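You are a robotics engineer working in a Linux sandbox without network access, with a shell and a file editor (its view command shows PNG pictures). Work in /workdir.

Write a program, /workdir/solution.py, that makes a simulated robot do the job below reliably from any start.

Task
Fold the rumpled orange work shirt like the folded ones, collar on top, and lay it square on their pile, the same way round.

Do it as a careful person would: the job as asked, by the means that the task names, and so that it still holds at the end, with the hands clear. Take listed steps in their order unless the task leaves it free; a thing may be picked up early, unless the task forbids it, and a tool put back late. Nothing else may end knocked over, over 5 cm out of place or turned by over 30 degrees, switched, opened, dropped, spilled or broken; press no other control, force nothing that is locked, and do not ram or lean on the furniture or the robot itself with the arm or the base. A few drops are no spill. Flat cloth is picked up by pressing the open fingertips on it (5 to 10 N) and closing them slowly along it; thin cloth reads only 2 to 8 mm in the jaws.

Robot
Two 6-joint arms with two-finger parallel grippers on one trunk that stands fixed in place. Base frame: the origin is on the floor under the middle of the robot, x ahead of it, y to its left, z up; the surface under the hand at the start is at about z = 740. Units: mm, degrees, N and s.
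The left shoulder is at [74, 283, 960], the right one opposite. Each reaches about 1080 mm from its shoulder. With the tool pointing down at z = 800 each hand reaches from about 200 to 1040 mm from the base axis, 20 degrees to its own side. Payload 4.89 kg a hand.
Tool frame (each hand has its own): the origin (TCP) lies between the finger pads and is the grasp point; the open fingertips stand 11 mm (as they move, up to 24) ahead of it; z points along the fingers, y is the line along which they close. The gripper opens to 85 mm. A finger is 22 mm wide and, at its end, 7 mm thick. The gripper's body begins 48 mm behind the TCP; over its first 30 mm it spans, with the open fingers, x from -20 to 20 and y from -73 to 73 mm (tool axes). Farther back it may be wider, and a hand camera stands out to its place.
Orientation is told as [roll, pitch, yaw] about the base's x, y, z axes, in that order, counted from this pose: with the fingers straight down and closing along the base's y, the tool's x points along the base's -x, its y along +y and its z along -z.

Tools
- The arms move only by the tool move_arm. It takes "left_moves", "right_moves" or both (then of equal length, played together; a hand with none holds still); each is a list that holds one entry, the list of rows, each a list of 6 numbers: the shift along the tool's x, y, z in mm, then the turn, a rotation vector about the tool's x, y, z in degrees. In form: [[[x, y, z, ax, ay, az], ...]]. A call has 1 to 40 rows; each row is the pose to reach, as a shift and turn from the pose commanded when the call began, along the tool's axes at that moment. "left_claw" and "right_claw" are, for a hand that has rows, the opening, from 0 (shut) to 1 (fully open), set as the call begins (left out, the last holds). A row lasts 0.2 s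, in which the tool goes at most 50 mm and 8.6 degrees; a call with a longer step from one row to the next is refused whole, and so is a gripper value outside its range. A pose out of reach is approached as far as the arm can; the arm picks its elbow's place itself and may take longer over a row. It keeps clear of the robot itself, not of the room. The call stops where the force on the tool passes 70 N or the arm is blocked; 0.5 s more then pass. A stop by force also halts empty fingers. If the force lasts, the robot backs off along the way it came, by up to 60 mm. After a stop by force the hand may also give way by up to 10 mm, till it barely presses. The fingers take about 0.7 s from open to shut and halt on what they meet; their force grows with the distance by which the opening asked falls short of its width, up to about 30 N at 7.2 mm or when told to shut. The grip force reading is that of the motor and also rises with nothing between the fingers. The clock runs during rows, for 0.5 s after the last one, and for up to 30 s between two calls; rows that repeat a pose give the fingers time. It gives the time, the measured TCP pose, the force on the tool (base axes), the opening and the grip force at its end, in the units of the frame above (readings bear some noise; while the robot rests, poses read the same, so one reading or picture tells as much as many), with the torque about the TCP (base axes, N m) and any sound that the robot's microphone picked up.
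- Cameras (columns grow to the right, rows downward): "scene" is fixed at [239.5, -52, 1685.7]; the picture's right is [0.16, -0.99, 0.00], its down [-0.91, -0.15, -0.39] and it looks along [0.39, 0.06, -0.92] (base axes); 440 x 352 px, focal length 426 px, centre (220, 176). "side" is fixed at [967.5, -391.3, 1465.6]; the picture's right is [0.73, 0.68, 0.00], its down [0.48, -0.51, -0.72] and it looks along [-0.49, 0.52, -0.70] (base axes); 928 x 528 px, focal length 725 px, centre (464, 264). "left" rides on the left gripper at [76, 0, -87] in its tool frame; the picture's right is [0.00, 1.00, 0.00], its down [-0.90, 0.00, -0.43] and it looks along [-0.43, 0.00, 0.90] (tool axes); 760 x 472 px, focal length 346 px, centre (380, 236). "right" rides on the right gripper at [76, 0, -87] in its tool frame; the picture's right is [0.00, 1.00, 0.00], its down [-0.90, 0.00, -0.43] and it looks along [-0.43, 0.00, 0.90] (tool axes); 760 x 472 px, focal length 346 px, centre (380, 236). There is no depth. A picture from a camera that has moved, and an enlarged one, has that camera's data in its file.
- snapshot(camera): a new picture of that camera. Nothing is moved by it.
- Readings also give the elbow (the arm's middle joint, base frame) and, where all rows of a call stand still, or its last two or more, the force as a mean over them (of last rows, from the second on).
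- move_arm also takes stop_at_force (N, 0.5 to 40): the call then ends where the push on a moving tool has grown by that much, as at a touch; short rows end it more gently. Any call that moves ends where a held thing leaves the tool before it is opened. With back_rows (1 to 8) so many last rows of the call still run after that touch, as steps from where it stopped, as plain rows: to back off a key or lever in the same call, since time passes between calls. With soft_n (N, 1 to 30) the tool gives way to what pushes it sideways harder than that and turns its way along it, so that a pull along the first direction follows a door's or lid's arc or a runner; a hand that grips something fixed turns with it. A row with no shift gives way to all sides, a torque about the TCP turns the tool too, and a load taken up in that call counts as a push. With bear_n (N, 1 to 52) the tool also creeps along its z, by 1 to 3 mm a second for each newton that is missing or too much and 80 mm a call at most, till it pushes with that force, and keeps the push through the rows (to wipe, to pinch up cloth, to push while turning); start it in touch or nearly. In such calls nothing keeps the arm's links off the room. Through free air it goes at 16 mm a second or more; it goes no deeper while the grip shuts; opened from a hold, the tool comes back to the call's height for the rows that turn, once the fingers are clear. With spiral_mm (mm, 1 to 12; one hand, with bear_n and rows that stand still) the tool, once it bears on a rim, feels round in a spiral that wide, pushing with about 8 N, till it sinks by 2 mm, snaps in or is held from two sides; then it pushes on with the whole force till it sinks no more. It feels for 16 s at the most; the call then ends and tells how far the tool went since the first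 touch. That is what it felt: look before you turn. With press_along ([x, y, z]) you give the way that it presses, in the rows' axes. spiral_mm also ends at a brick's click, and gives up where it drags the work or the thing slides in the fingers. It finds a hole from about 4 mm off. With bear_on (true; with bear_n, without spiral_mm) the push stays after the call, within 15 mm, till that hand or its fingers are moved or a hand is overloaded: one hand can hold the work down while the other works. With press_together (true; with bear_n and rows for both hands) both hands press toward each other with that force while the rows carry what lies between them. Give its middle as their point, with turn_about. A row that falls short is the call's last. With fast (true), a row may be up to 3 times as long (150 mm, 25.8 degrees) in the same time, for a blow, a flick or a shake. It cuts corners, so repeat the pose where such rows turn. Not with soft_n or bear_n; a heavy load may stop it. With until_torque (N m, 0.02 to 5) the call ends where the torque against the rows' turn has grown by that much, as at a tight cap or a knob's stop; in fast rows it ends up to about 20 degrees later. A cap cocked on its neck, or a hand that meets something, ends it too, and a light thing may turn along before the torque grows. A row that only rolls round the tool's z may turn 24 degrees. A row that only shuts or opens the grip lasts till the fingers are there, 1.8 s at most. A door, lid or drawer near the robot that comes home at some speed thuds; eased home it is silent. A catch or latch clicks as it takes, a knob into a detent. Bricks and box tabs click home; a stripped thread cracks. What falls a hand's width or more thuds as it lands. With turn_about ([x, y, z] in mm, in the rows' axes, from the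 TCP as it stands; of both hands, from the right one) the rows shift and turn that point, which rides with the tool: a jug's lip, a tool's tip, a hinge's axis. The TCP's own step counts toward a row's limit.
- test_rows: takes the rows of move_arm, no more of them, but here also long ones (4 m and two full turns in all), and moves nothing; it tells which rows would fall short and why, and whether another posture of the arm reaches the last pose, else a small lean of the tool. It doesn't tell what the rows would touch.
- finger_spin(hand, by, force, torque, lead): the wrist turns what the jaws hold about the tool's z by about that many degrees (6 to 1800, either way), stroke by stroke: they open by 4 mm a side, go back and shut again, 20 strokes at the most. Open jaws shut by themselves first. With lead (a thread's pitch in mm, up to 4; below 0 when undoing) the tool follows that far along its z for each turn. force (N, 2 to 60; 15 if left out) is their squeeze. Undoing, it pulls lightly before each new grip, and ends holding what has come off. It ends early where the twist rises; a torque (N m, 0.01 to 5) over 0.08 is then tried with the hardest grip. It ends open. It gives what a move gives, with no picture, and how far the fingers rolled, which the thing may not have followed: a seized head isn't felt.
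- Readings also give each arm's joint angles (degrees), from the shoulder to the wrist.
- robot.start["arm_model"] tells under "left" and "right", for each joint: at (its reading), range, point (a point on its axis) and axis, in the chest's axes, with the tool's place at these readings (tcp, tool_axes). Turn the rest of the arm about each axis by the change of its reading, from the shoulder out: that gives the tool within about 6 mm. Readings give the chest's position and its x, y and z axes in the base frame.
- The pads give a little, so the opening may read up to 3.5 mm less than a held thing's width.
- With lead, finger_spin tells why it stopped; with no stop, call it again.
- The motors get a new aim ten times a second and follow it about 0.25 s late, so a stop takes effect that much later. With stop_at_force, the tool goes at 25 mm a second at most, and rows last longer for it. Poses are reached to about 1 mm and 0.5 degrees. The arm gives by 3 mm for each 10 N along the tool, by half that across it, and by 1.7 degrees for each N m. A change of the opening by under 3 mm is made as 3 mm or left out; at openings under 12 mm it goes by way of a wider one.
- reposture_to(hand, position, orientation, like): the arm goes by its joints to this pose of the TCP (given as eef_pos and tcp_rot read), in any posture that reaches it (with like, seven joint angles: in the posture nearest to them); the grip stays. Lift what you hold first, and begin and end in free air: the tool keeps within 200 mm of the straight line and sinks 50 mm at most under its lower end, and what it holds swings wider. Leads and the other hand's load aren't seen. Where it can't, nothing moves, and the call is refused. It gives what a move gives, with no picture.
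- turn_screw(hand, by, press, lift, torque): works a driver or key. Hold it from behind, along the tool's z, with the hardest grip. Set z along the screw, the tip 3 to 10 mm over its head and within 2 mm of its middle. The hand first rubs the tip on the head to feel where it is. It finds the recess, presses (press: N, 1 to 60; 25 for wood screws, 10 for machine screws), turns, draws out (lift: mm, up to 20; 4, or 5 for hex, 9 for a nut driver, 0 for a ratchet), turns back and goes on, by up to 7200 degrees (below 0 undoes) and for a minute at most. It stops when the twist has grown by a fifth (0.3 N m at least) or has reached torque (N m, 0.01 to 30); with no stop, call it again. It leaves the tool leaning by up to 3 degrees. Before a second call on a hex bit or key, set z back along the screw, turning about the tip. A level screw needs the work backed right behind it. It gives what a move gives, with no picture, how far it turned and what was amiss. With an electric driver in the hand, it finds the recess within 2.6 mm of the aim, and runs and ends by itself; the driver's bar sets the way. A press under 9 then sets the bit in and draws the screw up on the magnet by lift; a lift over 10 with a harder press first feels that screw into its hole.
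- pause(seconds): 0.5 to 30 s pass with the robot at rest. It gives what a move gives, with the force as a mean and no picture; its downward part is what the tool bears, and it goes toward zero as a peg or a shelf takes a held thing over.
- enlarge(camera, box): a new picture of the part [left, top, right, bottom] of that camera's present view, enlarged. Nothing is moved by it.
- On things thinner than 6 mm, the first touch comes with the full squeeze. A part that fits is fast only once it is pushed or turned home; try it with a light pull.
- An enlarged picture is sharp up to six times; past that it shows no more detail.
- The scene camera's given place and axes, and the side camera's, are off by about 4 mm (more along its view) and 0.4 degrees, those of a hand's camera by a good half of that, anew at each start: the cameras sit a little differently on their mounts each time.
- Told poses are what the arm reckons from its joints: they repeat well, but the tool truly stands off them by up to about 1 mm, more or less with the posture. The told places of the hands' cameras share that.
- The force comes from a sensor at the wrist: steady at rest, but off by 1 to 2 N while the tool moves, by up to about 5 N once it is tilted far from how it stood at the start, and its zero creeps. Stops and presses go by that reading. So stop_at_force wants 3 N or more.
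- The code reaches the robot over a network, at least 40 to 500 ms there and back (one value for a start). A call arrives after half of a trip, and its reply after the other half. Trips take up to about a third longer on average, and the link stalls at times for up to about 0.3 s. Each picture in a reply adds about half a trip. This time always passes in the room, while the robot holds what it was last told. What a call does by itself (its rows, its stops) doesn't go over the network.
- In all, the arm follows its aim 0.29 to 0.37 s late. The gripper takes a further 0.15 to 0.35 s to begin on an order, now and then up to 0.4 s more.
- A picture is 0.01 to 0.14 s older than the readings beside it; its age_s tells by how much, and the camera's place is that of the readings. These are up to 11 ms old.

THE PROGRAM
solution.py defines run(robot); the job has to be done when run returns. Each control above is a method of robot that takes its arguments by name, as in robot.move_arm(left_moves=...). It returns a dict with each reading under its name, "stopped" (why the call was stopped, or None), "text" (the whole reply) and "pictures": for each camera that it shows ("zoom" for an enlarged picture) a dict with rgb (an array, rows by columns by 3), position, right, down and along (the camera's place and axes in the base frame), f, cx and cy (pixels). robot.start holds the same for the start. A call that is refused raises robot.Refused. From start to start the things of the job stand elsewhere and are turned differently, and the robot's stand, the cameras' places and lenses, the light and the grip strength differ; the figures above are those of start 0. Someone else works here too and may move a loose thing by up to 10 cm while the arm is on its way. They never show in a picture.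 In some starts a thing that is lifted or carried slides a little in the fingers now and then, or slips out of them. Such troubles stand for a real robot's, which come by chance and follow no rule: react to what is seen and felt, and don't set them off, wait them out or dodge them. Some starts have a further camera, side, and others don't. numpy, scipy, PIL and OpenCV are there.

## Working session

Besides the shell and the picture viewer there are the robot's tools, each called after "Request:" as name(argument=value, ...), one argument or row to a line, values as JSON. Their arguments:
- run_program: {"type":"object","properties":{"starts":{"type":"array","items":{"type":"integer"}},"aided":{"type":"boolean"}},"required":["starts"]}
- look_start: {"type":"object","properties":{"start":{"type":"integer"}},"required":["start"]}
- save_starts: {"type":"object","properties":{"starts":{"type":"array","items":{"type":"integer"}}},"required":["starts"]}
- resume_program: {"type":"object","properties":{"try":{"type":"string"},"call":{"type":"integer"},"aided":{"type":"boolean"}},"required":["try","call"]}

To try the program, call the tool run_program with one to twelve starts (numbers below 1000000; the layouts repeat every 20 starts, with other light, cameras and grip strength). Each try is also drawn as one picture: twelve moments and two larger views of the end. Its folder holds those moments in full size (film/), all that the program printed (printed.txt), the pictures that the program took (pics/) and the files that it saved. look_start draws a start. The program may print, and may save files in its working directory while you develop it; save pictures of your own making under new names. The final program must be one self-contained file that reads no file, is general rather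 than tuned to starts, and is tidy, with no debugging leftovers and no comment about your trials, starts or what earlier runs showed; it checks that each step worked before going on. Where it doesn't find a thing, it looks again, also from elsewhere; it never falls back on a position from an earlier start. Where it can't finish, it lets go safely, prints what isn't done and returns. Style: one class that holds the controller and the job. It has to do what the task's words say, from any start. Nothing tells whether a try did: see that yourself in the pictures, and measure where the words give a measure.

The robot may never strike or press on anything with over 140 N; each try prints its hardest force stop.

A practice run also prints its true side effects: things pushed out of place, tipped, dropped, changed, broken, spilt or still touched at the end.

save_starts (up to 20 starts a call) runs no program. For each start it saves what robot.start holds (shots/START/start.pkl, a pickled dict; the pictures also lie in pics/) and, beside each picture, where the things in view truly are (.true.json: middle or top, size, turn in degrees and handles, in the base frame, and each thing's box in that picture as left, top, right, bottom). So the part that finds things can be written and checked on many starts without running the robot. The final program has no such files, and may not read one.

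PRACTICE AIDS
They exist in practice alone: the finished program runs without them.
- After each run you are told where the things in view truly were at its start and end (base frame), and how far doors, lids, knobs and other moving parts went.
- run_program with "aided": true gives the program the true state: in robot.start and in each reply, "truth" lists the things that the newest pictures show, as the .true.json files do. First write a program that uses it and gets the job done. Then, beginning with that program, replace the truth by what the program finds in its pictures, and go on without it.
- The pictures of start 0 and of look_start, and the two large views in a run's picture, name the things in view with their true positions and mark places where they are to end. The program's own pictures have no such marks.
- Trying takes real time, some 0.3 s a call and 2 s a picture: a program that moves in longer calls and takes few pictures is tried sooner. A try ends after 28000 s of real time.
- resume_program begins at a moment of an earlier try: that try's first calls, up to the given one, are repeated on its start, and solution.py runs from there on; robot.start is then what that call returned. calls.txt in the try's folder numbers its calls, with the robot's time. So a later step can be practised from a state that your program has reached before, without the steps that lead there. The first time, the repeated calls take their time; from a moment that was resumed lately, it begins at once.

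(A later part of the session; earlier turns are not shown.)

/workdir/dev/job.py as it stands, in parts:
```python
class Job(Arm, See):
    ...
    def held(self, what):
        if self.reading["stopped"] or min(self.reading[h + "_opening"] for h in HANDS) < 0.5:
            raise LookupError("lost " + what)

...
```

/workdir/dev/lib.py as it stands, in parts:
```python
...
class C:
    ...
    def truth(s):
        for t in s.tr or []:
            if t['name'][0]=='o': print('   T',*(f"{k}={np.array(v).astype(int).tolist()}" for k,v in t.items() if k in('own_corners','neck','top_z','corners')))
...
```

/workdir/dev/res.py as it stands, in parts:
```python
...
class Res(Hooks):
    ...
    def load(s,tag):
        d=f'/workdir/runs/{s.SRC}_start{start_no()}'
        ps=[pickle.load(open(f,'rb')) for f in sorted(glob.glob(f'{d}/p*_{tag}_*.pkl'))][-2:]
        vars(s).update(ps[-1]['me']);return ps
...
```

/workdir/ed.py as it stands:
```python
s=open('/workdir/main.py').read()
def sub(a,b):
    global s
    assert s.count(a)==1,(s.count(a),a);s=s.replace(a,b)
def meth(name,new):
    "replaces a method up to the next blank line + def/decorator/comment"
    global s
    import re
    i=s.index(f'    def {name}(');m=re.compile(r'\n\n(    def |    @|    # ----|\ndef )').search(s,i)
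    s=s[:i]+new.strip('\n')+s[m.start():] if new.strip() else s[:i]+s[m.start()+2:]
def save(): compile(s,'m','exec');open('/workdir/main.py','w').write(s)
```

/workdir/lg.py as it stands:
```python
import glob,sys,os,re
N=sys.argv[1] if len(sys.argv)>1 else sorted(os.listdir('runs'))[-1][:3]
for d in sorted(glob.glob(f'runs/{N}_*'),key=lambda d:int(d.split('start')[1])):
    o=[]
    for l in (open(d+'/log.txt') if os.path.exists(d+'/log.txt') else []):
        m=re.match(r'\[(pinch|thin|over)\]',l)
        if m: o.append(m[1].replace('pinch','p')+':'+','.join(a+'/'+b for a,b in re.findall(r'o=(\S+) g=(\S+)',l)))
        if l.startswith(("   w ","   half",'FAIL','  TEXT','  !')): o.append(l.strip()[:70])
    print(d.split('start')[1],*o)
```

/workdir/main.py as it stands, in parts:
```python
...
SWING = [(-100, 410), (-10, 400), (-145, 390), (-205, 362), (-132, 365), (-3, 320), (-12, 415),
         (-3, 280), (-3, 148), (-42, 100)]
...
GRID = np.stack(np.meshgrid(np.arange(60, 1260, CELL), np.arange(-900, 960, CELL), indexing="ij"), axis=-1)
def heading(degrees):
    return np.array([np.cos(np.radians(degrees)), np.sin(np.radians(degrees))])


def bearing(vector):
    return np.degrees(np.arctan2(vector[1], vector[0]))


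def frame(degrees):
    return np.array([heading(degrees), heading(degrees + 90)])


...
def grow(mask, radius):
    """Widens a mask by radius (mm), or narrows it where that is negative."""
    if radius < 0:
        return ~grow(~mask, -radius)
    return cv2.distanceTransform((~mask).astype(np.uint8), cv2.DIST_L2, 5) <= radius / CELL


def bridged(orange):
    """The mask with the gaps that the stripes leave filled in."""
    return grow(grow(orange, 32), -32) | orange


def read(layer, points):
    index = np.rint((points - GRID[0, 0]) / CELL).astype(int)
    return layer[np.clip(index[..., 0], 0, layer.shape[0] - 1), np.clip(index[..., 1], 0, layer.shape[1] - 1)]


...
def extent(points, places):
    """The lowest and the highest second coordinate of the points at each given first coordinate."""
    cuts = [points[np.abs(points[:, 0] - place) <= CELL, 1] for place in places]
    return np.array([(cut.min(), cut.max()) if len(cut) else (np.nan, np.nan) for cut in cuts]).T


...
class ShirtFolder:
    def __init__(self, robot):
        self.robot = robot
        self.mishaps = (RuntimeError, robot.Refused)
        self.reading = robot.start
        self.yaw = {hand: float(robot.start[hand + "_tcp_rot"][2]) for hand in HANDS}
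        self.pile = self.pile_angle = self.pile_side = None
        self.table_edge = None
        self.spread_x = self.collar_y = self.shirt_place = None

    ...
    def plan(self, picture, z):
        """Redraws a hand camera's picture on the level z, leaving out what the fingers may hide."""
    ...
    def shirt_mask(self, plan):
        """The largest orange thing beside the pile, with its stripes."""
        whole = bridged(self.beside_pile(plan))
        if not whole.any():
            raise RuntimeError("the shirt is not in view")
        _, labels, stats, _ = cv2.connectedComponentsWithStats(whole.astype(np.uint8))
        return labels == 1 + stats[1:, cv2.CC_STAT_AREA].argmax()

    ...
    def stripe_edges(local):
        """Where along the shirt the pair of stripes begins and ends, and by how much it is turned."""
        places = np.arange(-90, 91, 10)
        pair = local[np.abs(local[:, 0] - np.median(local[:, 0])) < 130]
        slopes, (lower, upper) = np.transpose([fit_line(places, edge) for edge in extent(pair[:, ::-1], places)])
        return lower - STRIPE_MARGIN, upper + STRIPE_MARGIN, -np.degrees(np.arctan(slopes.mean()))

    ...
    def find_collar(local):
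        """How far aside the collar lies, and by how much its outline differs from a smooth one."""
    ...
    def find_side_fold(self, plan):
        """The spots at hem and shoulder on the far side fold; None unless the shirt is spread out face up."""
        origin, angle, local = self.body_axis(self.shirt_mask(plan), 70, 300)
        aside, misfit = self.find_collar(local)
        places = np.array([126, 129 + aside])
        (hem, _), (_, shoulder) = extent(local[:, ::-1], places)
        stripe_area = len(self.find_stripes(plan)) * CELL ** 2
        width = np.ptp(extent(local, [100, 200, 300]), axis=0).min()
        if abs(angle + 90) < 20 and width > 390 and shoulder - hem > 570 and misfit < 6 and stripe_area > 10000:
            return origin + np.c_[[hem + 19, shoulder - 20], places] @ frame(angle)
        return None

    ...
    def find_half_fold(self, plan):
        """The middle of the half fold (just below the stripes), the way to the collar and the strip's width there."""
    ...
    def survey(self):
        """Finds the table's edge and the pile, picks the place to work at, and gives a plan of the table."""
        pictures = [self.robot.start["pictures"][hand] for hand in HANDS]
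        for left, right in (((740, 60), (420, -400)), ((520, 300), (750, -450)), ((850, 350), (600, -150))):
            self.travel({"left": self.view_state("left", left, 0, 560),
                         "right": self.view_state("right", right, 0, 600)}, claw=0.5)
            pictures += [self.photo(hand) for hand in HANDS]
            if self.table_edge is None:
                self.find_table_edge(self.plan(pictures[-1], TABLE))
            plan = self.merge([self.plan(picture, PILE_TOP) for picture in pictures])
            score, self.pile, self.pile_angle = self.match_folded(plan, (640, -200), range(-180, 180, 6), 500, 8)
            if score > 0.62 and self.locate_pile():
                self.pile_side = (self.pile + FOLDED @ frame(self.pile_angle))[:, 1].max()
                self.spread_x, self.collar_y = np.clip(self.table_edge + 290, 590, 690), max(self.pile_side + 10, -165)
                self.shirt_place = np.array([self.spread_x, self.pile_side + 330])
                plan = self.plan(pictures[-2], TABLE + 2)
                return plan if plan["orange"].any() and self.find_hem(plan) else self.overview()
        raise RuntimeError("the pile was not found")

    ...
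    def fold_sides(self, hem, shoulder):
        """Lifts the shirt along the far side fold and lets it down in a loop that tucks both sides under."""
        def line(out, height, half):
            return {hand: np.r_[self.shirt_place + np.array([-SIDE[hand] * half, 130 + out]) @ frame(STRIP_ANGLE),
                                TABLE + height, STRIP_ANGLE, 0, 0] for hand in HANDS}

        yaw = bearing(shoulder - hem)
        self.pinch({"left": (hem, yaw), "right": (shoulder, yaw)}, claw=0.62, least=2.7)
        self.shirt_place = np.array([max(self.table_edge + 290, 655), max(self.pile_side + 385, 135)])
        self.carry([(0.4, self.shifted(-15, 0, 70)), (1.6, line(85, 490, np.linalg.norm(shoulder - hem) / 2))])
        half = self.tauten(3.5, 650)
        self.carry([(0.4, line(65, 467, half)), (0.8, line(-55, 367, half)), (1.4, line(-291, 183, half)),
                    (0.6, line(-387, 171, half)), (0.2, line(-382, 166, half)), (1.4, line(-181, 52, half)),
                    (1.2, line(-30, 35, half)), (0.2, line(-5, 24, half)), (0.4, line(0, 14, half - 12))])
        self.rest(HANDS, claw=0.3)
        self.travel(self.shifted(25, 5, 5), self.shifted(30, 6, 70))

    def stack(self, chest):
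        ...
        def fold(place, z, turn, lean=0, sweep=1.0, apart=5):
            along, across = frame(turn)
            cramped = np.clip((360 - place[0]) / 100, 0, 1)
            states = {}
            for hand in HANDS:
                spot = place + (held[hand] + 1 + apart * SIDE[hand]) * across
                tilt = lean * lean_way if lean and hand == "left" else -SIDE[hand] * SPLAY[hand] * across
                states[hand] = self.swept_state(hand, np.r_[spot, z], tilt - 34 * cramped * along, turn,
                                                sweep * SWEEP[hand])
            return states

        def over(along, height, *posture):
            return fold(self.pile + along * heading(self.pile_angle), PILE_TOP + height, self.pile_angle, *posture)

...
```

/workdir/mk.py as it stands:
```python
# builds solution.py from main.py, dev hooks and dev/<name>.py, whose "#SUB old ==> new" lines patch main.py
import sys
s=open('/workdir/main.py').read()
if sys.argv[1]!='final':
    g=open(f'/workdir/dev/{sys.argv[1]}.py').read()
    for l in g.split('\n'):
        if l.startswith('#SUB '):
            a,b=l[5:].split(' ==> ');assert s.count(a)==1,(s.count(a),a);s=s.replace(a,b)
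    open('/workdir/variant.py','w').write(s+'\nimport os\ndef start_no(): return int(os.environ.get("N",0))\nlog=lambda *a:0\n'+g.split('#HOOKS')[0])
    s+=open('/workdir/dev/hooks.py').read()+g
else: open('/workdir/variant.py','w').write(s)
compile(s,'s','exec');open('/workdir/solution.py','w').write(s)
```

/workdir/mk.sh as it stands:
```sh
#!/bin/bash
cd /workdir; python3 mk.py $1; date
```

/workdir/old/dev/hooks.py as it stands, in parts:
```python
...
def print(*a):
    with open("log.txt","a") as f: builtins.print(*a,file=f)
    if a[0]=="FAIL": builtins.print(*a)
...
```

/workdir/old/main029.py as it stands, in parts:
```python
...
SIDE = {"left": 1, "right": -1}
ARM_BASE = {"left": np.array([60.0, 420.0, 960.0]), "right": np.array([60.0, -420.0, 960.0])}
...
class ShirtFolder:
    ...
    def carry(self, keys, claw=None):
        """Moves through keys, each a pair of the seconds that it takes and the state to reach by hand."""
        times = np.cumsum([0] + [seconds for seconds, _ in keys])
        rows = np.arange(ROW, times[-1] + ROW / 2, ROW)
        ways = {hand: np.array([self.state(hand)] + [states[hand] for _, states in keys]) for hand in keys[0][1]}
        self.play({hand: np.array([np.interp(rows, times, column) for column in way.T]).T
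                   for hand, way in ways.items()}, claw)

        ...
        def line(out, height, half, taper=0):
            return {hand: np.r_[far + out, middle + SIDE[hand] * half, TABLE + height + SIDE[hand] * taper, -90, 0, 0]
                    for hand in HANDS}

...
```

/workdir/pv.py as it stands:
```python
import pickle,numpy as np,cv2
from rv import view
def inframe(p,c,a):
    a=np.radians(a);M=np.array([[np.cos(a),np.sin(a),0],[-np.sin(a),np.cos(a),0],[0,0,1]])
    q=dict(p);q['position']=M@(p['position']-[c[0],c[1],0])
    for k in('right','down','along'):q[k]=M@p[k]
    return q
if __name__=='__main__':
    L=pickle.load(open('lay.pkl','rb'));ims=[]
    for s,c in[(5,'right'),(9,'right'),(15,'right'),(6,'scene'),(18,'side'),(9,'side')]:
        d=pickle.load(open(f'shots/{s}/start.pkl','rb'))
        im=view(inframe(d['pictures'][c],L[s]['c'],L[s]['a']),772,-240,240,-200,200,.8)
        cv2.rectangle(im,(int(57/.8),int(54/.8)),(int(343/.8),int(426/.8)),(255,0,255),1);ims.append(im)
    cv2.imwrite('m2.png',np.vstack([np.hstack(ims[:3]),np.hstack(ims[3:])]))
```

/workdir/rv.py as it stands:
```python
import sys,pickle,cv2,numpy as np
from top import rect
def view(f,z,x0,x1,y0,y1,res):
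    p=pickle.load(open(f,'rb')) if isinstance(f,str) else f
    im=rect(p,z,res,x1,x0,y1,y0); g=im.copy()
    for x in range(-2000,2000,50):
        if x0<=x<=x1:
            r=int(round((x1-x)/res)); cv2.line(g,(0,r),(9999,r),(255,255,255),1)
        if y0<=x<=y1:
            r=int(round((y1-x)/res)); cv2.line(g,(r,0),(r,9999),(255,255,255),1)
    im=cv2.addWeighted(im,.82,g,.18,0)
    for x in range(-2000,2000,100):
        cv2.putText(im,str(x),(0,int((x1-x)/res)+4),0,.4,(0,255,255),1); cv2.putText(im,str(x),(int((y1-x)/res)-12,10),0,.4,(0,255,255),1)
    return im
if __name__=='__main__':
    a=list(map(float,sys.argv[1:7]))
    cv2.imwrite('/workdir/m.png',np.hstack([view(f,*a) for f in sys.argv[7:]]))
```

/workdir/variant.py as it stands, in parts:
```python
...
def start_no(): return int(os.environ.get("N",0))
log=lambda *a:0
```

View /workdir/m.png

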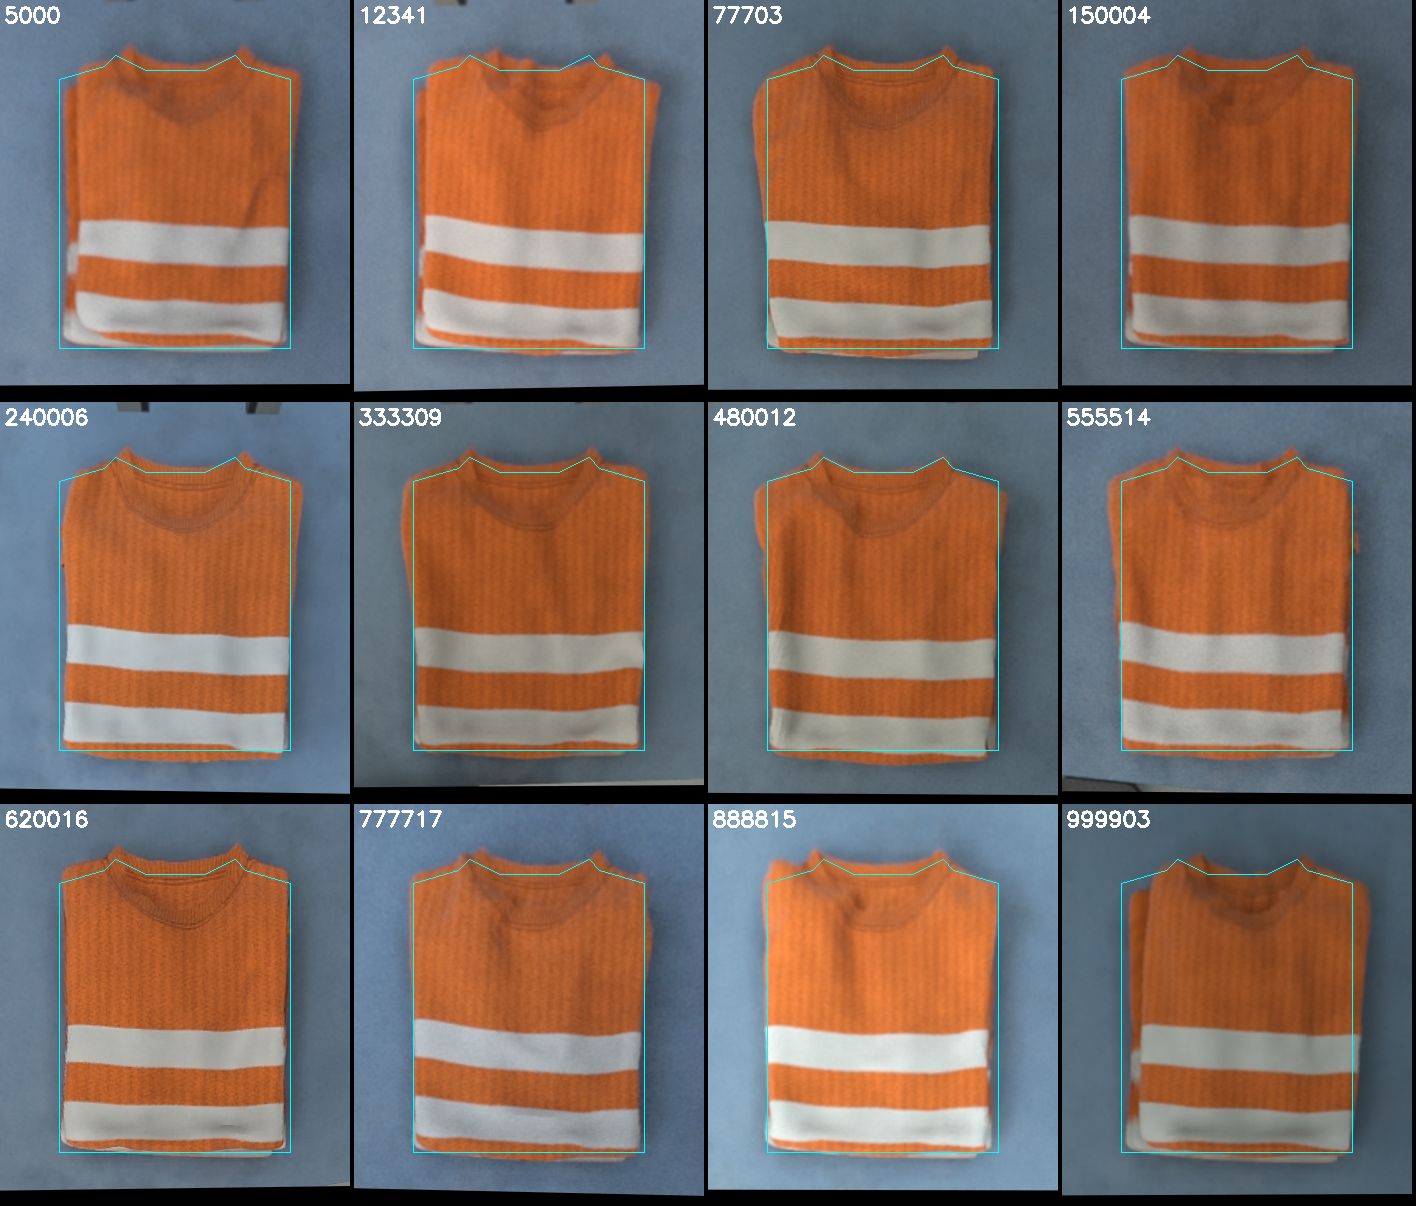

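```bash
cd /workdir && cp main.py old/main039.py && cat > t13.py <<'E'
import numpy as np,glob,sys,pickle,re,cv2
import main as S
class Refused(Exception): pass
L=pickle.load(open('lay.pkl','rb'));F=S.ShirtFolder.__new__(S.ShirtFolder)
for d in sorted(sum([glob.glob(f'runs/{r}_*') for r in sys.argv[1:]],[])):
    n=int(d.split('start')[1]);ld=lambda t,h,i=-1:pickle.load(open(sorted(glob.glob(f'{d}/*_{t}_{h}.pkl'))[i],'rb'))
    try: e=ld('end','right')
    except IndexError: continue
    vars(F).update(ld('chest','right')['me']);c,a,w=F.find_half_fold(F.plan(ld('chest','right'),750))
    c2=[]
    for h in S.HANDS:
        pl=F.plan(ld('strip',h),750);loc=(S.GRID[F.shirt_mask(pl)]-c)@S.frame(a).T;c2.append(S.extent(loc,[0,10]).mean())
    vars(F).update(e['me']);pe=(F.pile-L[n%20]['c'][:2])@S.frame(F.pile_angle).T
    o=ld('over','right')['states'];sp=np.linalg.norm((o['left']-o['right'])[:2])
    pl=F.plan(e,797);loc=(S.GRID-F.pile)@S.frame(F.pile_angle).T;org=pl['orange']&(abs(loc)<300).all(2)
    st=loc[S.grow(S.bridged(org)&~org,-8)];st=st[st[:,0]>-105];lo,up,sk=F.stripe_edges(st)
    col=F.find_collar(loc[org]+[500,0])[0]
    print(f'{n:6d} L{n%20:2d} pile err {pe[0]:4.0f} {pe[1]:4.0f} {F.pile_angle-L[n%20]["a"]:4.1f} | a {a:5.1f} othercams {c2[0]:4.0f} {c2[1]:4.0f} span-{sp-(w-138):3.0f}| stripe {lo:.0f} {up:.0f} mid {(st[:,1].min()+st[:,1].max())/2:4.0f} skew {sk:4.1f} collar {col:3.0f}',re.findall(r'lean.*',open(d+'/log.txt').read())[-1])
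E
python3 t13.py 033 039
```

```text
   268 L 8 pile err   -5    4 -0.5 | a -77.2 othercams   -3  -64 span- -8| stripe -79 -34 mid    6 skew -2.5 collar  -8 lean [ 25. -36.]
   302 L 2 pile err    0   -0  0.5 | a -77.5 othercams    6  -32 span- -9| stripe -78 -34 mid    4 skew -6.1 collar -10 lean [ 25. -63.]
   310 L10 pile err   -3   -0 -0.5 | a -77.6 othercams   -0  -38 span- -8| stripe -79 -33 mid    2 skew -2.8 collar   2 lean [ 42. -59.]
   311 L11 pile err   -2   -4 -1.0 | a -77.8 othercams    6  -20 span- -7| stripe -77 -33 mid    3 skew -1.1 collar   6 lean [ 15. -19.]
   315 L15 pile err   -1    2 -0.5 | a -78.9 othercams   -8  -55 span- -9| stripe -75 -32 mid   -2 skew -4.5 collar  -6 lean [ 30. -49.]
   319 L19 pile err   -0    0  1.0 | a -77.5 othercams   -7  -60 span- -8| stripe -71 -26 mid   -0 skew -1.3 collar  -2 lean [ 30. -65.]
   323 L 3 pile err   -6    1  0.5 | a -76.7 othercams    6  -25 span--11| stripe nan nan mid   28 skew  nan collar   0 lean [ 33. -64.]
   325 L 5 pile err   -1   -4  0.5 | a -77.4 othercams    1  -48 span- -8| stripe -81 -36 mid    2 skew -1.8 collar  -2 lean [ 13. -27.]
   331 L11 pile err   -6   -0 -1.0 | a -76.6 othercams    2  -29 span- -8| stripe -79 -35 mid   -2 skew -1.1 collar  -2 lean [ 15. -18.]
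   338 L18 pile err   -1   -2 -0.5 | a -76.8 othercams    1  -40 span- -7| stripe -77 -31 mid    9 skew  1.2 collar  16 lean [  9. -13.]
   353 L13 pile err   -8   -1  0.5 | a -77.4 othercams   -3  -30 span- -9| stripe -80 -36 mid   -2 skew -4.6 collar  -6 lean [ 26. -40.]
   367 L 7 pile err   -7   -2  0.0 | a -77.1 othercams    7  -39 span- -6| stripe -69 -24 mid   -1 skew -5.9 collar -16 lean [ 40. -60.]
 12341 L 1 pile err   -3   -0  0.5 | a -78.0 othercams    2  -40 span- -9| stripe -76 -32 mid    2 skew -5.7 collar -24 lean [ 35. -54.]
150004 L 4 pile err   -2   -3  0.0 | a -77.1 othercams    5  -29 span- -6| stripe -73 -28 mid   -0 skew -2.6 collar  -6 lean [ 44. -57.]
240006 L 6 pile err   -6   -4 -1.0 | a -76.8 othercams    1  -43 span- -6| stripe -76 -32 mid   -0 skew -2.5 collar  -6 lean [ 25. -38.]
333309 L 9 pile err   -1    1  0.5 | a -78.3 othercams   -7  -51 span- -7| stripe -82 -39 mid   -1 skew -1.1 collar  -4 lean [ 13. -36.]
480012 L12 pile err   -8   -1 -0.5 | a -77.3 othercams    4  -43 span--10| stripe -83 -38 mid    3 skew -1.6 collar   6 lean [ 27. -45.]
  5000 L 0 pile err    0   -2  0.5 | a -77.5 othercams    2  -25 span--11| stripe -75 -29 mid    1 skew -3.9 collar -12 lean [ 34. -63.]
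555514 L14 pile err   -5   -1 -0.5 | a -77.7 othercams    2  -38 span- -7| stripe -79 -34 mid    8 skew -1.1 collar   6 lean [ 13. -19.]
620016 L16 pile err   -1   -1  0.5 | a -76.6 othercams    5  -30 span- -9| stripe -75 -30 mid    2 skew -2.0 collar  -2 lean [ 32. -64.]
 77703 L 3 pile err   -4    1  0.0 | a -76.7 othercams   -1  -29 span- -8| stripe -74 -29 mid    4 skew -1.8 collar  -6 lean [ 32. -64.]
777717 L17 pile err   -4    0 -1.0 | a -77.5 othercams   -6  -44 span- -9| stripe -75 -30 mid    2 skew -3.0 collar  -8 lean [ 36. -47.]
888815 L15 pile err   -1    2 -0.5 | a -77.1 othercams    2  -40 span- -9| stripe -79 -34 mid    3 skew -0.9 collar   6 lean [ 31. -52.]
999903 L 3 pile err   -3   -7  0.0 | a -77.7 othercams    2  -29 span--12| stripe -76 -29 mid   -2 skew -3.8 collar  -8 lean [ 33. -64.]
```

```bash
cd /workdir && cat > tr.py <<'E'
# true offsets: lines "run start mid_x mid_y top_x top_y" in truth.txt
import numpy as np,pickle,sys,re,main as S
L=pickle.load(open('lay.pkl','rb'))
T={0:(710,-471,-97),1:(700,-436,-92),2:(750,-348,-104),3:(774,-449,-98),4:(737,-434,-83),5:(491,-420,-97),6:(628,-426,-88),7:(702,-536,-78),8:(656,-427,-75),9:(417,-514,-92),10:(751,-522,-85),11:(673,-249,-84),12:(629,-480,-74),13:(650,-423,-92),14:(575,-339,-84),15:(622,-498,-85),16:(645,-483,-99),18:(565,-294,-80)}
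R=[]
for l in open('truth.txt'):
    r,*v=l.split()
    if r not in sys.argv[1:]: continue
    for n,mx,my,tx,ty in np.array(v,int).reshape(-1,5):
        k=n%20;c,a=(np.array(T[k][:2]),T[k][2]+90) if k in T else (L[k]['c'][:2],L[k]['a'])
        m,t=(np.array([[mx,my],[tx,ty]])-c)@S.frame(a).T
        lg=open(f'runs/{r}_start{n}/log.txt').read();ln=np.hypot(*map(float,re.findall(r'lean \[(.*)\]',lg)[-1].split()))
        R.append((ln,n,k,*m,*t,np.degrees(np.arctan2(*(t-m)[::-1]))))
R=np.array(sorted(R))
for r in R: print('lean %2.0f %6d L%2d mid %4.0f %3.0f top %4.0f %3.0f turn %4.1f'%tuple(r))
for k in(3,4,5,6,7): p=np.polyfit(R[:,0],R[:,k],1);print(k,np.polyval(p,[20,70]).round(1),(R[:,k]-np.polyval(p,R[:,0])).std().round(1))
E
cat > truth.txt <<'E'
033 311 659 -246 831 -230 331 659 -248 841 -236 315 611 -502 793 -490 319 682 -501 860 -532 323 759 -449 940 -480 302 736 -343 909 -395 353 633 -424 818 -434 268 641 -426 825 -392 338 550 -289 726 -252 325 478 -422 659 -444 367 686 -543 876 -514 310 733 -526 916 -504
039 5000 696 -480 875 -503 12341 688 -446 866 -464 77703 762 -440 943 -479 150004 728 -436 909 -420 240006 612 -425 799 -428 333309 403 -513 585 -522 480012 612 -478 786 -430 555514 562 -335 744 -320 620016 634 -482 816 -510 777717 714 -419 894 -409 888815 611 -496 791 -479 999903 757 -458 926 -492
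E
python3 tr.py 033 039
```

```text
lean 16    338 L18 mid  -14   8 top  166  13 turn  1.9
lean 23 555514 L14 mid  -13   5 top  170   1 turn -1.3
lean 23    331 L11 mid  -14   2 top  168  -5 turn -2.2
lean 24    311 L11 mid  -14   4 top  159   2 turn -0.7
lean 30    325 L 5 mid  -13  -4 top  170  -3 turn  0.1
lean 38 333309 L 9 mid  -14   1 top  168  -2 turn -0.8
lean 44    268 L 8 mid  -14   5 top  172 -10 turn -4.5
lean 45 240006 L 6 mid  -16   2 top  171  -8 turn -2.9
lean 48    353 L13 mid  -17  -2 top  168  -5 turn -1.1
lean 52 480012 L12 mid  -16   7 top  165   5 turn -0.6
lean 57    315 L15 mid  -11  -3 top  171  -7 turn -1.2
lean 59 777717 L17 mid   -9   1 top  171 -11 turn -3.8
lean 61 888815 L15 mid  -11   3 top  170   4 turn  0.4
lean 64  12341 L 1 mid  -12 -10 top  167 -22 turn -3.8
lean 68    302 L 2 mid  -15   1 top  166  -7 turn -2.7
lean 72  77703 L 3 mid  -13   7 top  172  -6 turn -4.2
lean 72 620016 L16 mid  -11  -1 top  173   0 turn  0.3
lean 72    319 L19 mid  -11  -1 top  170   2 turn  1.1
lean 72   5000 L 0 mid  -13 -11 top  168 -12 turn -0.3
lean 72    323 L 3 mid  -15  -2 top  169  -8 turn -1.7
lean 72 150004 L 4 mid   -9  -1 top  172  -7 turn -1.9
lean 72 999903 L 3 mid  -16 -11 top  157 -21 turn -3.4
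lean 72    367 L 7 mid  -17  -4 top  175 -15 turn -3.3
lean 72    310 L10 mid  -18  -2 top  166   4 turn  1.9
3 [-13.7 -13.4] 2.4
4 [ 4.5 -2.4] 4.5
5 [167.2 169. ] 4.0
6 [ 1.7 -7.9] 7.2
7 [-0.8 -1.7] 1.8
```

```bash
cd /workdir && python3 - <<'E'
from ed import *
sub("(held[hand] + 1 + apart * SIDE[hand])","(held[hand] + apart * SIDE[hand] + lean / 7 - 4)")
sub("PILE_TOP + height, self.pile_angle, *posture)","PILE_TOP + height, self.pile_angle + 1.5, *posture)")
sub("places = np.array([126, 129 + aside])","places = np.array([126, 129 + aside]) + self.allowance / 2")
sub("self.spread_x = self.collar_y = self.shirt_place = None","self.spread_x = self.collar_y = self.shirt_place = self.allowance = None")
sub("""                self.shirt_place = np.array([self.spread_x, self.pile_side + 330])
""","""                self.shirt_place = np.array([self.spread_x, self.pile_side + 330])
                # The chest falls narrower from a hand that leans far, so a far pile gets a wider strip.
                self.allowance = np.clip((np.linalg.norm(self.pile - ARM_BASE["left"][:2]) - 1040) / 8, 0, 9)
""")
sub("""        self.carry([(0.4, line(65, 467, half)), (0.8, line(-55, 367, half)), (1.4, line(-291, 183, half)),
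                    (0.6, line(-387, 171, half)), (0.2, line(-382, 166, half)), (1.4, line(-181, 52, half)),
""","""        out, height = -387 - 1.2 * self.allowance, 171 + 0.9 * self.allowance
        self.carry([(0.4, line(65, 467, half)), (0.8, line(-55, 367, half)), (1.4, line(-291, 183, half)),
                    (0.6, line(out, height, half)), (0.2, line(out + 5, height - 5, half)), (1.4, line(-181, 52, half)),
""")
save()
E
grep -n -A3 "line(65" old/main029.py old/main028.py | cut -c1-170; ./mk.sh g0; C=1 python3 dry.py "range(20)"
```

```text
old/main028.py:592:        self.carry([(0.4, line(65, 467, half)), (0.8, line(-55, 367, half)), (1.4, line(-285, 176, half, 8)),
old/main028.py-593-                    (0.6, line(-380, 164, half, 11)), (0.2, line(-375, 159, half, 11)), (1.4, line(-178, 52, half)),
old/main028.py-594-                    (1.2, line(-30, 35, half)), (0.2, line(-5, 24, half)), (0.4, line(0, 14, half - 12))])
old/main028.py-595-        self.rest(HANDS, claw=0.3)
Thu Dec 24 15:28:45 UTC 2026
  own clearance 7 9
  own clearance 7 9
  own clearance 7 9
  own clearance 7 9
  own clearance 7 9
  own clearance 7 9
7 the shirt lies on the table, not folded
stack:693 {'clear': ((41, 'w2', 'tool'), 19, 9)}
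stack:704 {'clear': ((40, 'w2', 'elbow'), 9, 3)}
```

```bash
cd /workdir && cat > dev/g10.py <<'E'
#SUB swing = [over(front + along, height, lean) for along, height in SWING] ==> swing = [over(front + along, height, lean) for along, height in SWING];__import__('sys').stdout.write(f'{self.robot.n}: {front} {lean} | ')
#SUB heading(min(bearing(self.pile - ARM_BASE["left"][:2]), ==> heading(min(bearing(self.pile - ARM_BASE["left"][:2]) - start_no(),
E
./mk.sh g10; for n in 0 4 8; do echo "== $n"; N=$n python3 dry.py "[0,3,4,7,10,12,19]" | grep -v ":704"; done
```

```text
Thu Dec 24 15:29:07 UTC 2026
== 0
0: 15 72 | 3: -20 72 | 4: 50 72 | 7: -65 72 | 10: -85 72 | 12: 50 54 | 19: -10 72 | stack:693 {'clear': ((41, 'w2', 'tool'), 19, 9)}
stack:707 {'clear': ((9, 'w2', 'upper'), 7, 2)}
== 4
0: 15 72 | 3: -20 72 | 4: 50 72 | 7: -65 72 | 10: -85 72 | 12: 50 54 | 19: -10 72 | stack:693 {'clear': ((41, 'w2', 'tool'), 19, 9)}
stack:707 {'clear': ((25, 'w2', 'upper'), 7, 2)}
== 8
0: 15 72 | 3: -20 72 | 4: 50 72 | 7: -65 72 | 10: -85 72 | 12: 50 55 | 19: -10 72 | stack:693 {'clear': ((41, 'w2', 'tool'), 19, 9)}
stack:707 {'clear': ((42, 'w2', 'upper'), 7, 2)}
```

```bash
cd /workdir && python3 - <<'E'
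from ed import *
sub('heading(min(bearing(self.pile - ARM_BASE["left"][:2]),','heading(min(bearing(self.pile - ARM_BASE["left"][:2]) - 7,')
save()
E
./mk.sh g0; C=1 python3 dry.py "range(20)"
```

```text
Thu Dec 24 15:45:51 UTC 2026
stack:693 {'clear': ((41, 'w2', 'tool'), 19, 9)}
stack:707 {'clear': ((38, 'w2', 'upper'), 7, 2)}
```

Request:
run_program(
  starts=[6000,6001,6003,6004,6007,6010,6019,6015,6008,6018,6027,6012],
)

```text
start 6000: the program ran to its end; ended at 120 s after 60 calls; force stops 0; side effects: none; picture: runs/040_start6000/film.png
truly, at the start (base frame, mm): orange work shirt middle [629.0, 27.0, 759.0], its own corners (two of the hem, then the upper outer ends) [[885.0, 308.0, 742.0], [886.0, -183.0, 742.0], [582.0, -128.0, 741.0], [421.0, 181.0, 741.0]], the middle of its top edge [500.0, -132.0, 747.0], 52% lying open; folded work shirt middle [710.0, -471.0, 769.0], turned -97.0 degrees; folded work shirt middle [715.0, -471.0, 749.0], turned -99.0 degrees
truly, at the end (base frame, mm): orange work shirt middle [699.0, -455.0, 792.0], its own corners (two of the hem, then the upper outer ends) [[829.0, -329.0, 766.0], [824.0, -567.0, 790.0], [793.0, -487.0, 784.0], [813.0, -457.0, 786.0]], the middle of its top edge [881.0, -466.0, 781.0], 30% lying open
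Not done: the shirt lies on the pile, but reaches over its edges

start 6001: the program ran to its end; ended at 129 s after 61 calls; force stops 0; side effects: none; picture: runs/040_start6001/film.png
truly, at the start (base frame, mm): orange work shirt middle [612.0, 82.0, 759.0], its own corners (two of the hem, then the upper outer ends) [[912.0, 316.0, 742.0], [831.0, -168.0, 742.0], [540.0, -63.0, 741.0], [433.0, 269.0, 741.0]], the middle of its top edge [459.0, -54.0, 747.0], 52% lying open; folded work shirt middle [700.0, -436.0, 769.0], turned -92.0 degrees; folded work shirt middle [705.0, -435.0, 749.0], turned -94.0 degrees
truly, at the end (base frame, mm): orange work shirt middle [689.0, -426.0, 793.0], its own corners (two of the hem, then the upper outer ends) [[792.0, -300.0, 781.0], [812.0, -518.0, 785.0], [788.0, -492.0, 793.0], [806.0, -430.0, 793.0]], the middle of its top edge [870.0, -421.0, 781.0], 29% lying open
The shirt lies folded on the pile.

start 6003: the program ran to its end; ended at 120 s after 59 calls; force stops 0; side effects: none; picture: runs/040_start6003/film.png
truly, at the start (base frame, mm): orange work shirt middle [665.0, 62.0, 759.0], its own corners (two of the hem, then the upper outer ends) [[965.0, 296.0, 742.0], [884.0, -188.0, 742.0], [593.0, -83.0, 741.0], [486.0, 249.0, 741.0]], the middle of its top edge [512.0, -74.0, 747.0], 52% lying open; folded work shirt middle [774.0, -449.0, 769.0], turned -98.0 degrees; folded work shirt middle [778.0, -448.0, 749.0], turned -101.0 degrees
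truly, at the end (base frame, mm): orange work shirt middle [758.0, -439.0, 795.0], its own corners (two of the hem, then the upper outer ends) [[872.0, -336.0, 790.0], [859.0, -542.0, 798.0], [850.0, -467.0, 785.0], [873.0, -453.0, 791.0]], the middle of its top edge [940.0, -463.0, 781.0], 28% lying open
The shirt lies folded on the pile.

start 6004: the program ran to its end; ended at 123 s after 58 calls; force stops 0; side effects: none; picture: runs/040_start6004/film.png
truly, at the start (base frame, mm): orange work shirt middle [682.0, 51.0, 759.0], its own corners (two of the hem, then the upper outer ends) [[970.0, 299.0, 742.0], [912.0, -188.0, 742.0], [617.0, -97.0, 741.0], [494.0, 229.0, 741.0]], the middle of its top edge [535.0, -92.0, 747.0], 52% lying open; folded work shirt middle [737.0, -434.0, 769.0], turned -83.0 degrees; folded work shirt middle [740.0, -422.0, 749.0], turned -85.0 degrees
truly, at the end (base frame, mm): orange work shirt middle [721.0, -428.0, 792.0], its own corners (two of the hem, then the upper outer ends) [[828.0, -314.0, 781.0], [860.0, -495.0, 790.0], [814.0, -424.0, 784.0], [828.0, -456.0, 790.0]], the middle of its top edge [906.0, -409.0, 781.0], 28% lying open
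The shirt lies folded on the pile.

start 6007: the program ran to its end; ended at 121 s after 63 calls; force stops 0; side effects: none; picture: runs/040_start6007/film.png
truly, at the start (base frame, mm): orange work shirt middle [607.0, -21.0, 759.0], its own corners (two of the hem, then the upper outer ends) [[895.0, 227.0, 742.0], [837.0, -260.0, 742.0], [542.0, -169.0, 741.0], [419.0, 157.0, 741.0]], the middle of its top edge [460.0, -164.0, 747.0], 52% lying open; folded work shirt middle [702.0, -536.0, 769.0], turned -78.0 degrees; folded work shirt middle [704.0, -526.0, 749.0], turned -81.0 degrees
truly, at the end (base frame, mm): orange work shirt middle [684.0, -533.0, 795.0], its own corners (two of the hem, then the upper outer ends) [[782.0, -436.0, 791.0], [802.0, -565.0, 784.0], [780.0, -517.0, 791.0], [785.0, -530.0, 798.0]], the middle of its top edge [872.0, -496.0, 781.0], 29% lying open
The shirt lies folded on the pile.

start 6010: the program ran to its end; ended at 130 s after 60 calls; force stops 0; side effects: none; picture: runs/040_start6010/film.png
truly, at the start (base frame, mm): orange work shirt middle [636.0, -46.0, 759.0], its own corners (two of the hem, then the upper outer ends) [[938.0, 186.0, 742.0], [853.0, -297.0, 742.0], [564.0, -190.0, 741.0], [458.0, 142.0, 741.0]], the middle of its top edge [482.0, -180.0, 747.0], 52% lying open; folded work shirt middle [751.0, -522.0, 769.0], turned -85.0 degrees; folded work shirt middle [754.0, -513.0, 749.0], turned -88.0 degrees
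truly, at the end (base frame, mm): orange work shirt middle [731.0, -521.0, 794.0], its own corners (two of the hem, then the upper outer ends) [[847.0, -419.0, 796.0], [859.0, -591.0, 786.0], [835.0, -530.0, 790.0], [822.0, -537.0, 799.0]], the middle of its top edge [915.0, -499.0, 781.0], 28% lying open
The shirt lies folded on the pile.

start 6019: the program ran to its end; ended at 125 s after 60 calls; force stops 0; side effects: none; picture: runs/040_start6019/film.png
truly, at the start (base frame, mm): orange work shirt middle [671.0, -4.0, 759.0], its own corners (two of the hem, then the upper outer ends) [[960.0, 243.0, 742.0], [901.0, -244.0, 742.0], [606.0, -152.0, 741.0], [483.0, 175.0, 741.0]], the middle of its top edge [524.0, -146.0, 747.0], 52% lying open; folded work shirt middle [693.0, -502.0, 769.0], turned -101.0 degrees; folded work shirt middle [697.0, -498.0, 749.0], turned -103.0 degrees
truly, at the end (base frame, mm): orange work shirt middle [677.0, -494.0, 794.0], its own corners (two of the hem, then the upper outer ends) [[812.0, -417.0, 781.0], [790.0, -609.0, 790.0], [777.0, -528.0, 783.0], [775.0, -517.0, 794.0]], the middle of its top edge [860.0, -518.0, 781.0], 29% lying open
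The shirt lies folded on the pile.

start 6015: the program ran to its end; ended at 108 s after 59 calls; force stops 0; side effects: none; picture: runs/040_start6015/film.png
truly, at the start (base frame, mm): orange work shirt middle [562.0, -14.0, 759.0], its own corners (two of the hem, then the upper outer ends) [[880.0, 195.0, 742.0], [760.0, -281.0, 742.0], [479.0, -154.0, 741.0], [398.0, 186.0, 741.0]], the middle of its top edge [398.0, -138.0, 747.0], 52% lying open; folded work shirt middle [622.0, -498.0, 769.0], turned -85.0 degrees; folded work shirt middle [626.0, -490.0, 749.0], turned -88.0 degrees
truly, at the end (base frame, mm): orange work shirt middle [608.0, -495.0, 794.0], its own corners (two of the hem, then the upper outer ends) [[725.0, -390.0, 785.0], [731.0, -571.0, 794.0], [706.0, -524.0, 791.0], [720.0, -502.0, 797.0]], the middle of its top edge [792.0, -492.0, 781.0], 28% lying open
The shirt lies folded on the pile.

start 6008: the program ran to its end; ended at 157 s after 71 calls; force stops 0; side effects: none; picture: runs/040_start6008/film.png
truly, at the start (base frame, mm): orange work shirt middle [592.0, 70.0, 759.0], its own corners (two of the hem, then the upper outer ends) [[910.0, 278.0, 742.0], [790.0, -198.0, 742.0], [509.0, -69.0, 741.0], [429.0, 270.0, 741.0]], the middle of its top edge [428.0, -53.0, 746.0], 52% lying open; folded work shirt middle [656.0, -427.0, 769.0], turned -75.0 degrees; folded work shirt middle [657.0, -420.0, 749.0], turned -78.0 degrees
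truly, at the end (base frame, mm): orange work shirt middle [642.0, -425.0, 794.0], its own corners (two of the hem, then the upper outer ends) [[721.0, -300.0, 781.0], [782.0, -489.0, 789.0], [740.0, -408.0, 783.0], [747.0, -417.0, 790.0]], the middle of its top edge [815.0, -368.0, 781.0], 29% lying open
The shirt lies folded on the pile.

start 6018: the program ran to its end; ended at 139 s after 66 calls; force stops 0; side effects: none; picture: runs/040_start6018/film.png
truly, at the start (base frame, mm): orange work shirt middle [466.0, 215.0, 759.0], its own corners (two of the hem, then the upper outer ends) [[762.0, 454.0, 742.0], [689.0, -31.0, 742.0], [397.0, 69.0, 741.0], [284.0, 399.0, 741.0]], the middle of its top edge [315.0, 77.0, 747.0], 52% lying open; folded work shirt middle [565.0, -294.0, 769.0], turned -80.0 degrees; folded work shirt middle [567.0, -281.0, 749.0], turned -83.0 degrees
truly, at the end (base frame, mm): orange work shirt middle [552.0, -296.0, 793.0], its own corners (two of the hem, then the upper outer ends) [[655.0, -169.0, 791.0], [687.0, -356.0, 787.0], [649.0, -302.0, 792.0], [660.0, -290.0, 791.0]], the middle of its top edge [731.0, -276.0, 781.0], 28% lying open
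The shirt lies folded on the pile.

start 6027: the program ran to its end; ended at 127 s after 64 calls; force stops 0; side effects: none; picture: runs/040_start6027/film.png
truly, at the start (base frame, mm): orange work shirt middle [607.0, -21.0, 759.0], its own corners (two of the hem, then the upper outer ends) [[895.0, 227.0, 742.0], [837.0, -260.0, 742.0], [542.0, -169.0, 741.0], [419.0, 157.0, 741.0]], the middle of its top edge [460.0, -164.0, 747.0], 52% lying open; folded work shirt middle [702.0, -536.0, 769.0], turned -78.0 degrees; folded work shirt middle [704.0, -526.0, 749.0], turned -81.0 degrees
truly, at the end (base frame, mm): orange work shirt middle [690.0, -524.0, 794.0], its own corners (two of the hem, then the upper outer ends) [[804.0, -435.0, 796.0], [826.0, -594.0, 789.0], [793.0, -514.0, 786.0], [800.0, -450.0, 800.0]], the middle of its top edge [870.0, -478.0, 781.0], 30% lying open
Not done: the shirt lies on the pile, but reaches over its edges

start 6012: the program ran to its end; ended at 106 s after 57 calls; force stops 0; side effects: none; picture: runs/040_start6012/film.png
truly, at the start (base frame, mm): orange work shirt middle [613.0, 48.0, 759.0], its own corners (two of the hem, then the upper outer ends) [[825.0, 363.0, 742.0], [899.0, -121.0, 742.0], [590.0, -113.0, 741.0], [385.0, 169.0, 741.0]], the middle of its top edge [510.0, -129.0, 747.0], 52% lying open; folded work shirt middle [629.0, -479.0, 769.0], turned -74.0 degrees; folded work shirt middle [629.0, -473.0, 749.0], turned -77.0 degrees
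truly, at the end (base frame, mm): orange work shirt middle [617.0, -481.0, 793.0], its own corners (two of the hem, then the upper outer ends) [[726.0, -360.0, 799.0], [759.0, -535.0, 796.0], [709.0, -463.0, 787.0], [720.0, -447.0, 791.0]], the middle of its top edge [791.0, -439.0, 781.0], 29% lying open
The shirt lies folded on the pile.
```

```bash
cd /workdir && rm m.png; python3 ms.py; python3 lg.py | sed 's/p:.*half [0-9]* w/w/'; python3 all.py - end 4 400
```

```text
6000 len 668 w  260  266  276  266  268 collar   2 | L  145  158  167  169  159 R  134  132  135  135  135 | max 171 136 far 189
6001 len 660 w  267  268  268  264  268 collar  -4 | L  144  151  160  163  163 R  128  127  129  129  128 | max 164 130 far 188
6003 len 656 w  263  269  269  269  269 collar   0 | L  141  146  152  159  156 R  124  125  127  128  127 | max 160 129 far 180
6004 len 674 w  255  253  259  256  261 collar  -4 | L  137  139  150  146  148 R  127  129  130  130  128 | max 152 131 far 179
6007 len 668 w  258  266  273  267  270 collar   2 | L  140  143  145  142  143 R  131  131  133  134  133 | max 145 135 far 192
6008 len 650 w  259  255  259  261  265 collar   4 | L  139  139  144  147  147 R  133  134  136  137  137 | max 148 138 far 182
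6010 len 662 w  268  266  270  266  268 collar   8 | L  136  136  133  137  138 R  133  133  136  136  135 | max 139 137 far 176
6012 len 670 w  262  258  261  266  269 collar   0 | L  137  139  144  149  145 R  137  140  145  147  148 | max 150 148 far 185
6015 len 666 w  261  261  259  261  264 collar  -4 | L  132  134  135  139  136 R  133  135  136  138  138 | max 139 139 far 184
6018 len 680 w  256  254  256  258  260 collar   2 | L  129  140  137  131  131 R  135  137  137  140  140 | max 141 141 far 188
6019 len 670 w  266  272  274  270  276 collar   4 | L  139  143  144  154  151 R  136  132  131  135  133 | max 154 138 far 183
6027 len 680 w  258  264  270  268  274 collar   2 | L  151  156  161  165  164 R  126  127  130  132  131 | max 167 132 far 190
6000 w 269 p:7.2/15,6.8/17 over:6.5/14,6.5/16 ! pull 3.1 2.5 lean [ 35. -63.]
6001 w 269 p:5.5/23,6.7/18 over:5.2/22,6.3/17 ! pull 6.7 7.9 lean [ 30. -54.]
6003 w 269 p:6.5/21,7.2/21 over:6.1/19,6.5/20 ! pull 5.2 3.9 lean [ 33. -64.]
6004 w 258 p:6.5/16,6.1/33 over:6.1/13,5.5/33 ! pull 3.3 3.6 lean [ 37. -62.]
6007 w 270 p:7.8/18,7.1/20 over:6.5/14,6.5/18 ! pull 3.5 2.9 lean [ 33. -64.]
6008 w 258 p:6.4/15,7.2/14 over:4.8/26,6.4/13 ! pull 4.2 6.1 lean [ 22. -42.]
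6010 w 268 p:6.1/28,6.7/20 over:5.5/26,5.2/35 ! pull 7.5 9.0 lean [ 35. -63.]
6012 w 264 p:6.3/18,6.7/19 over:5.9/17,5.9/16 ! pull 2.8 3.6 lean [ 23. -48.]
6015 w 260 p:5.5/19,7.2/22 over:5.2/17,6.5/20 ! pull 3.3 4.8 lean [ 26. -58.]
6018 w 256 p:6.1/22,6.5/24 over:4.8/34,6.5/24 ! pull 5.2 5.9 lean [  8. -15.]
6019 w 274 p:6.5/17,6.8/14 over:6.0/16,6.0/12 ! pull 5.3 5.6 lean [ 30. -65.]
6027 w 270 p:5.1/22,6.3/12 over:5.1/21,4.8/35 ! pull 2.0 3.4 lean [ 32. -64.]
```

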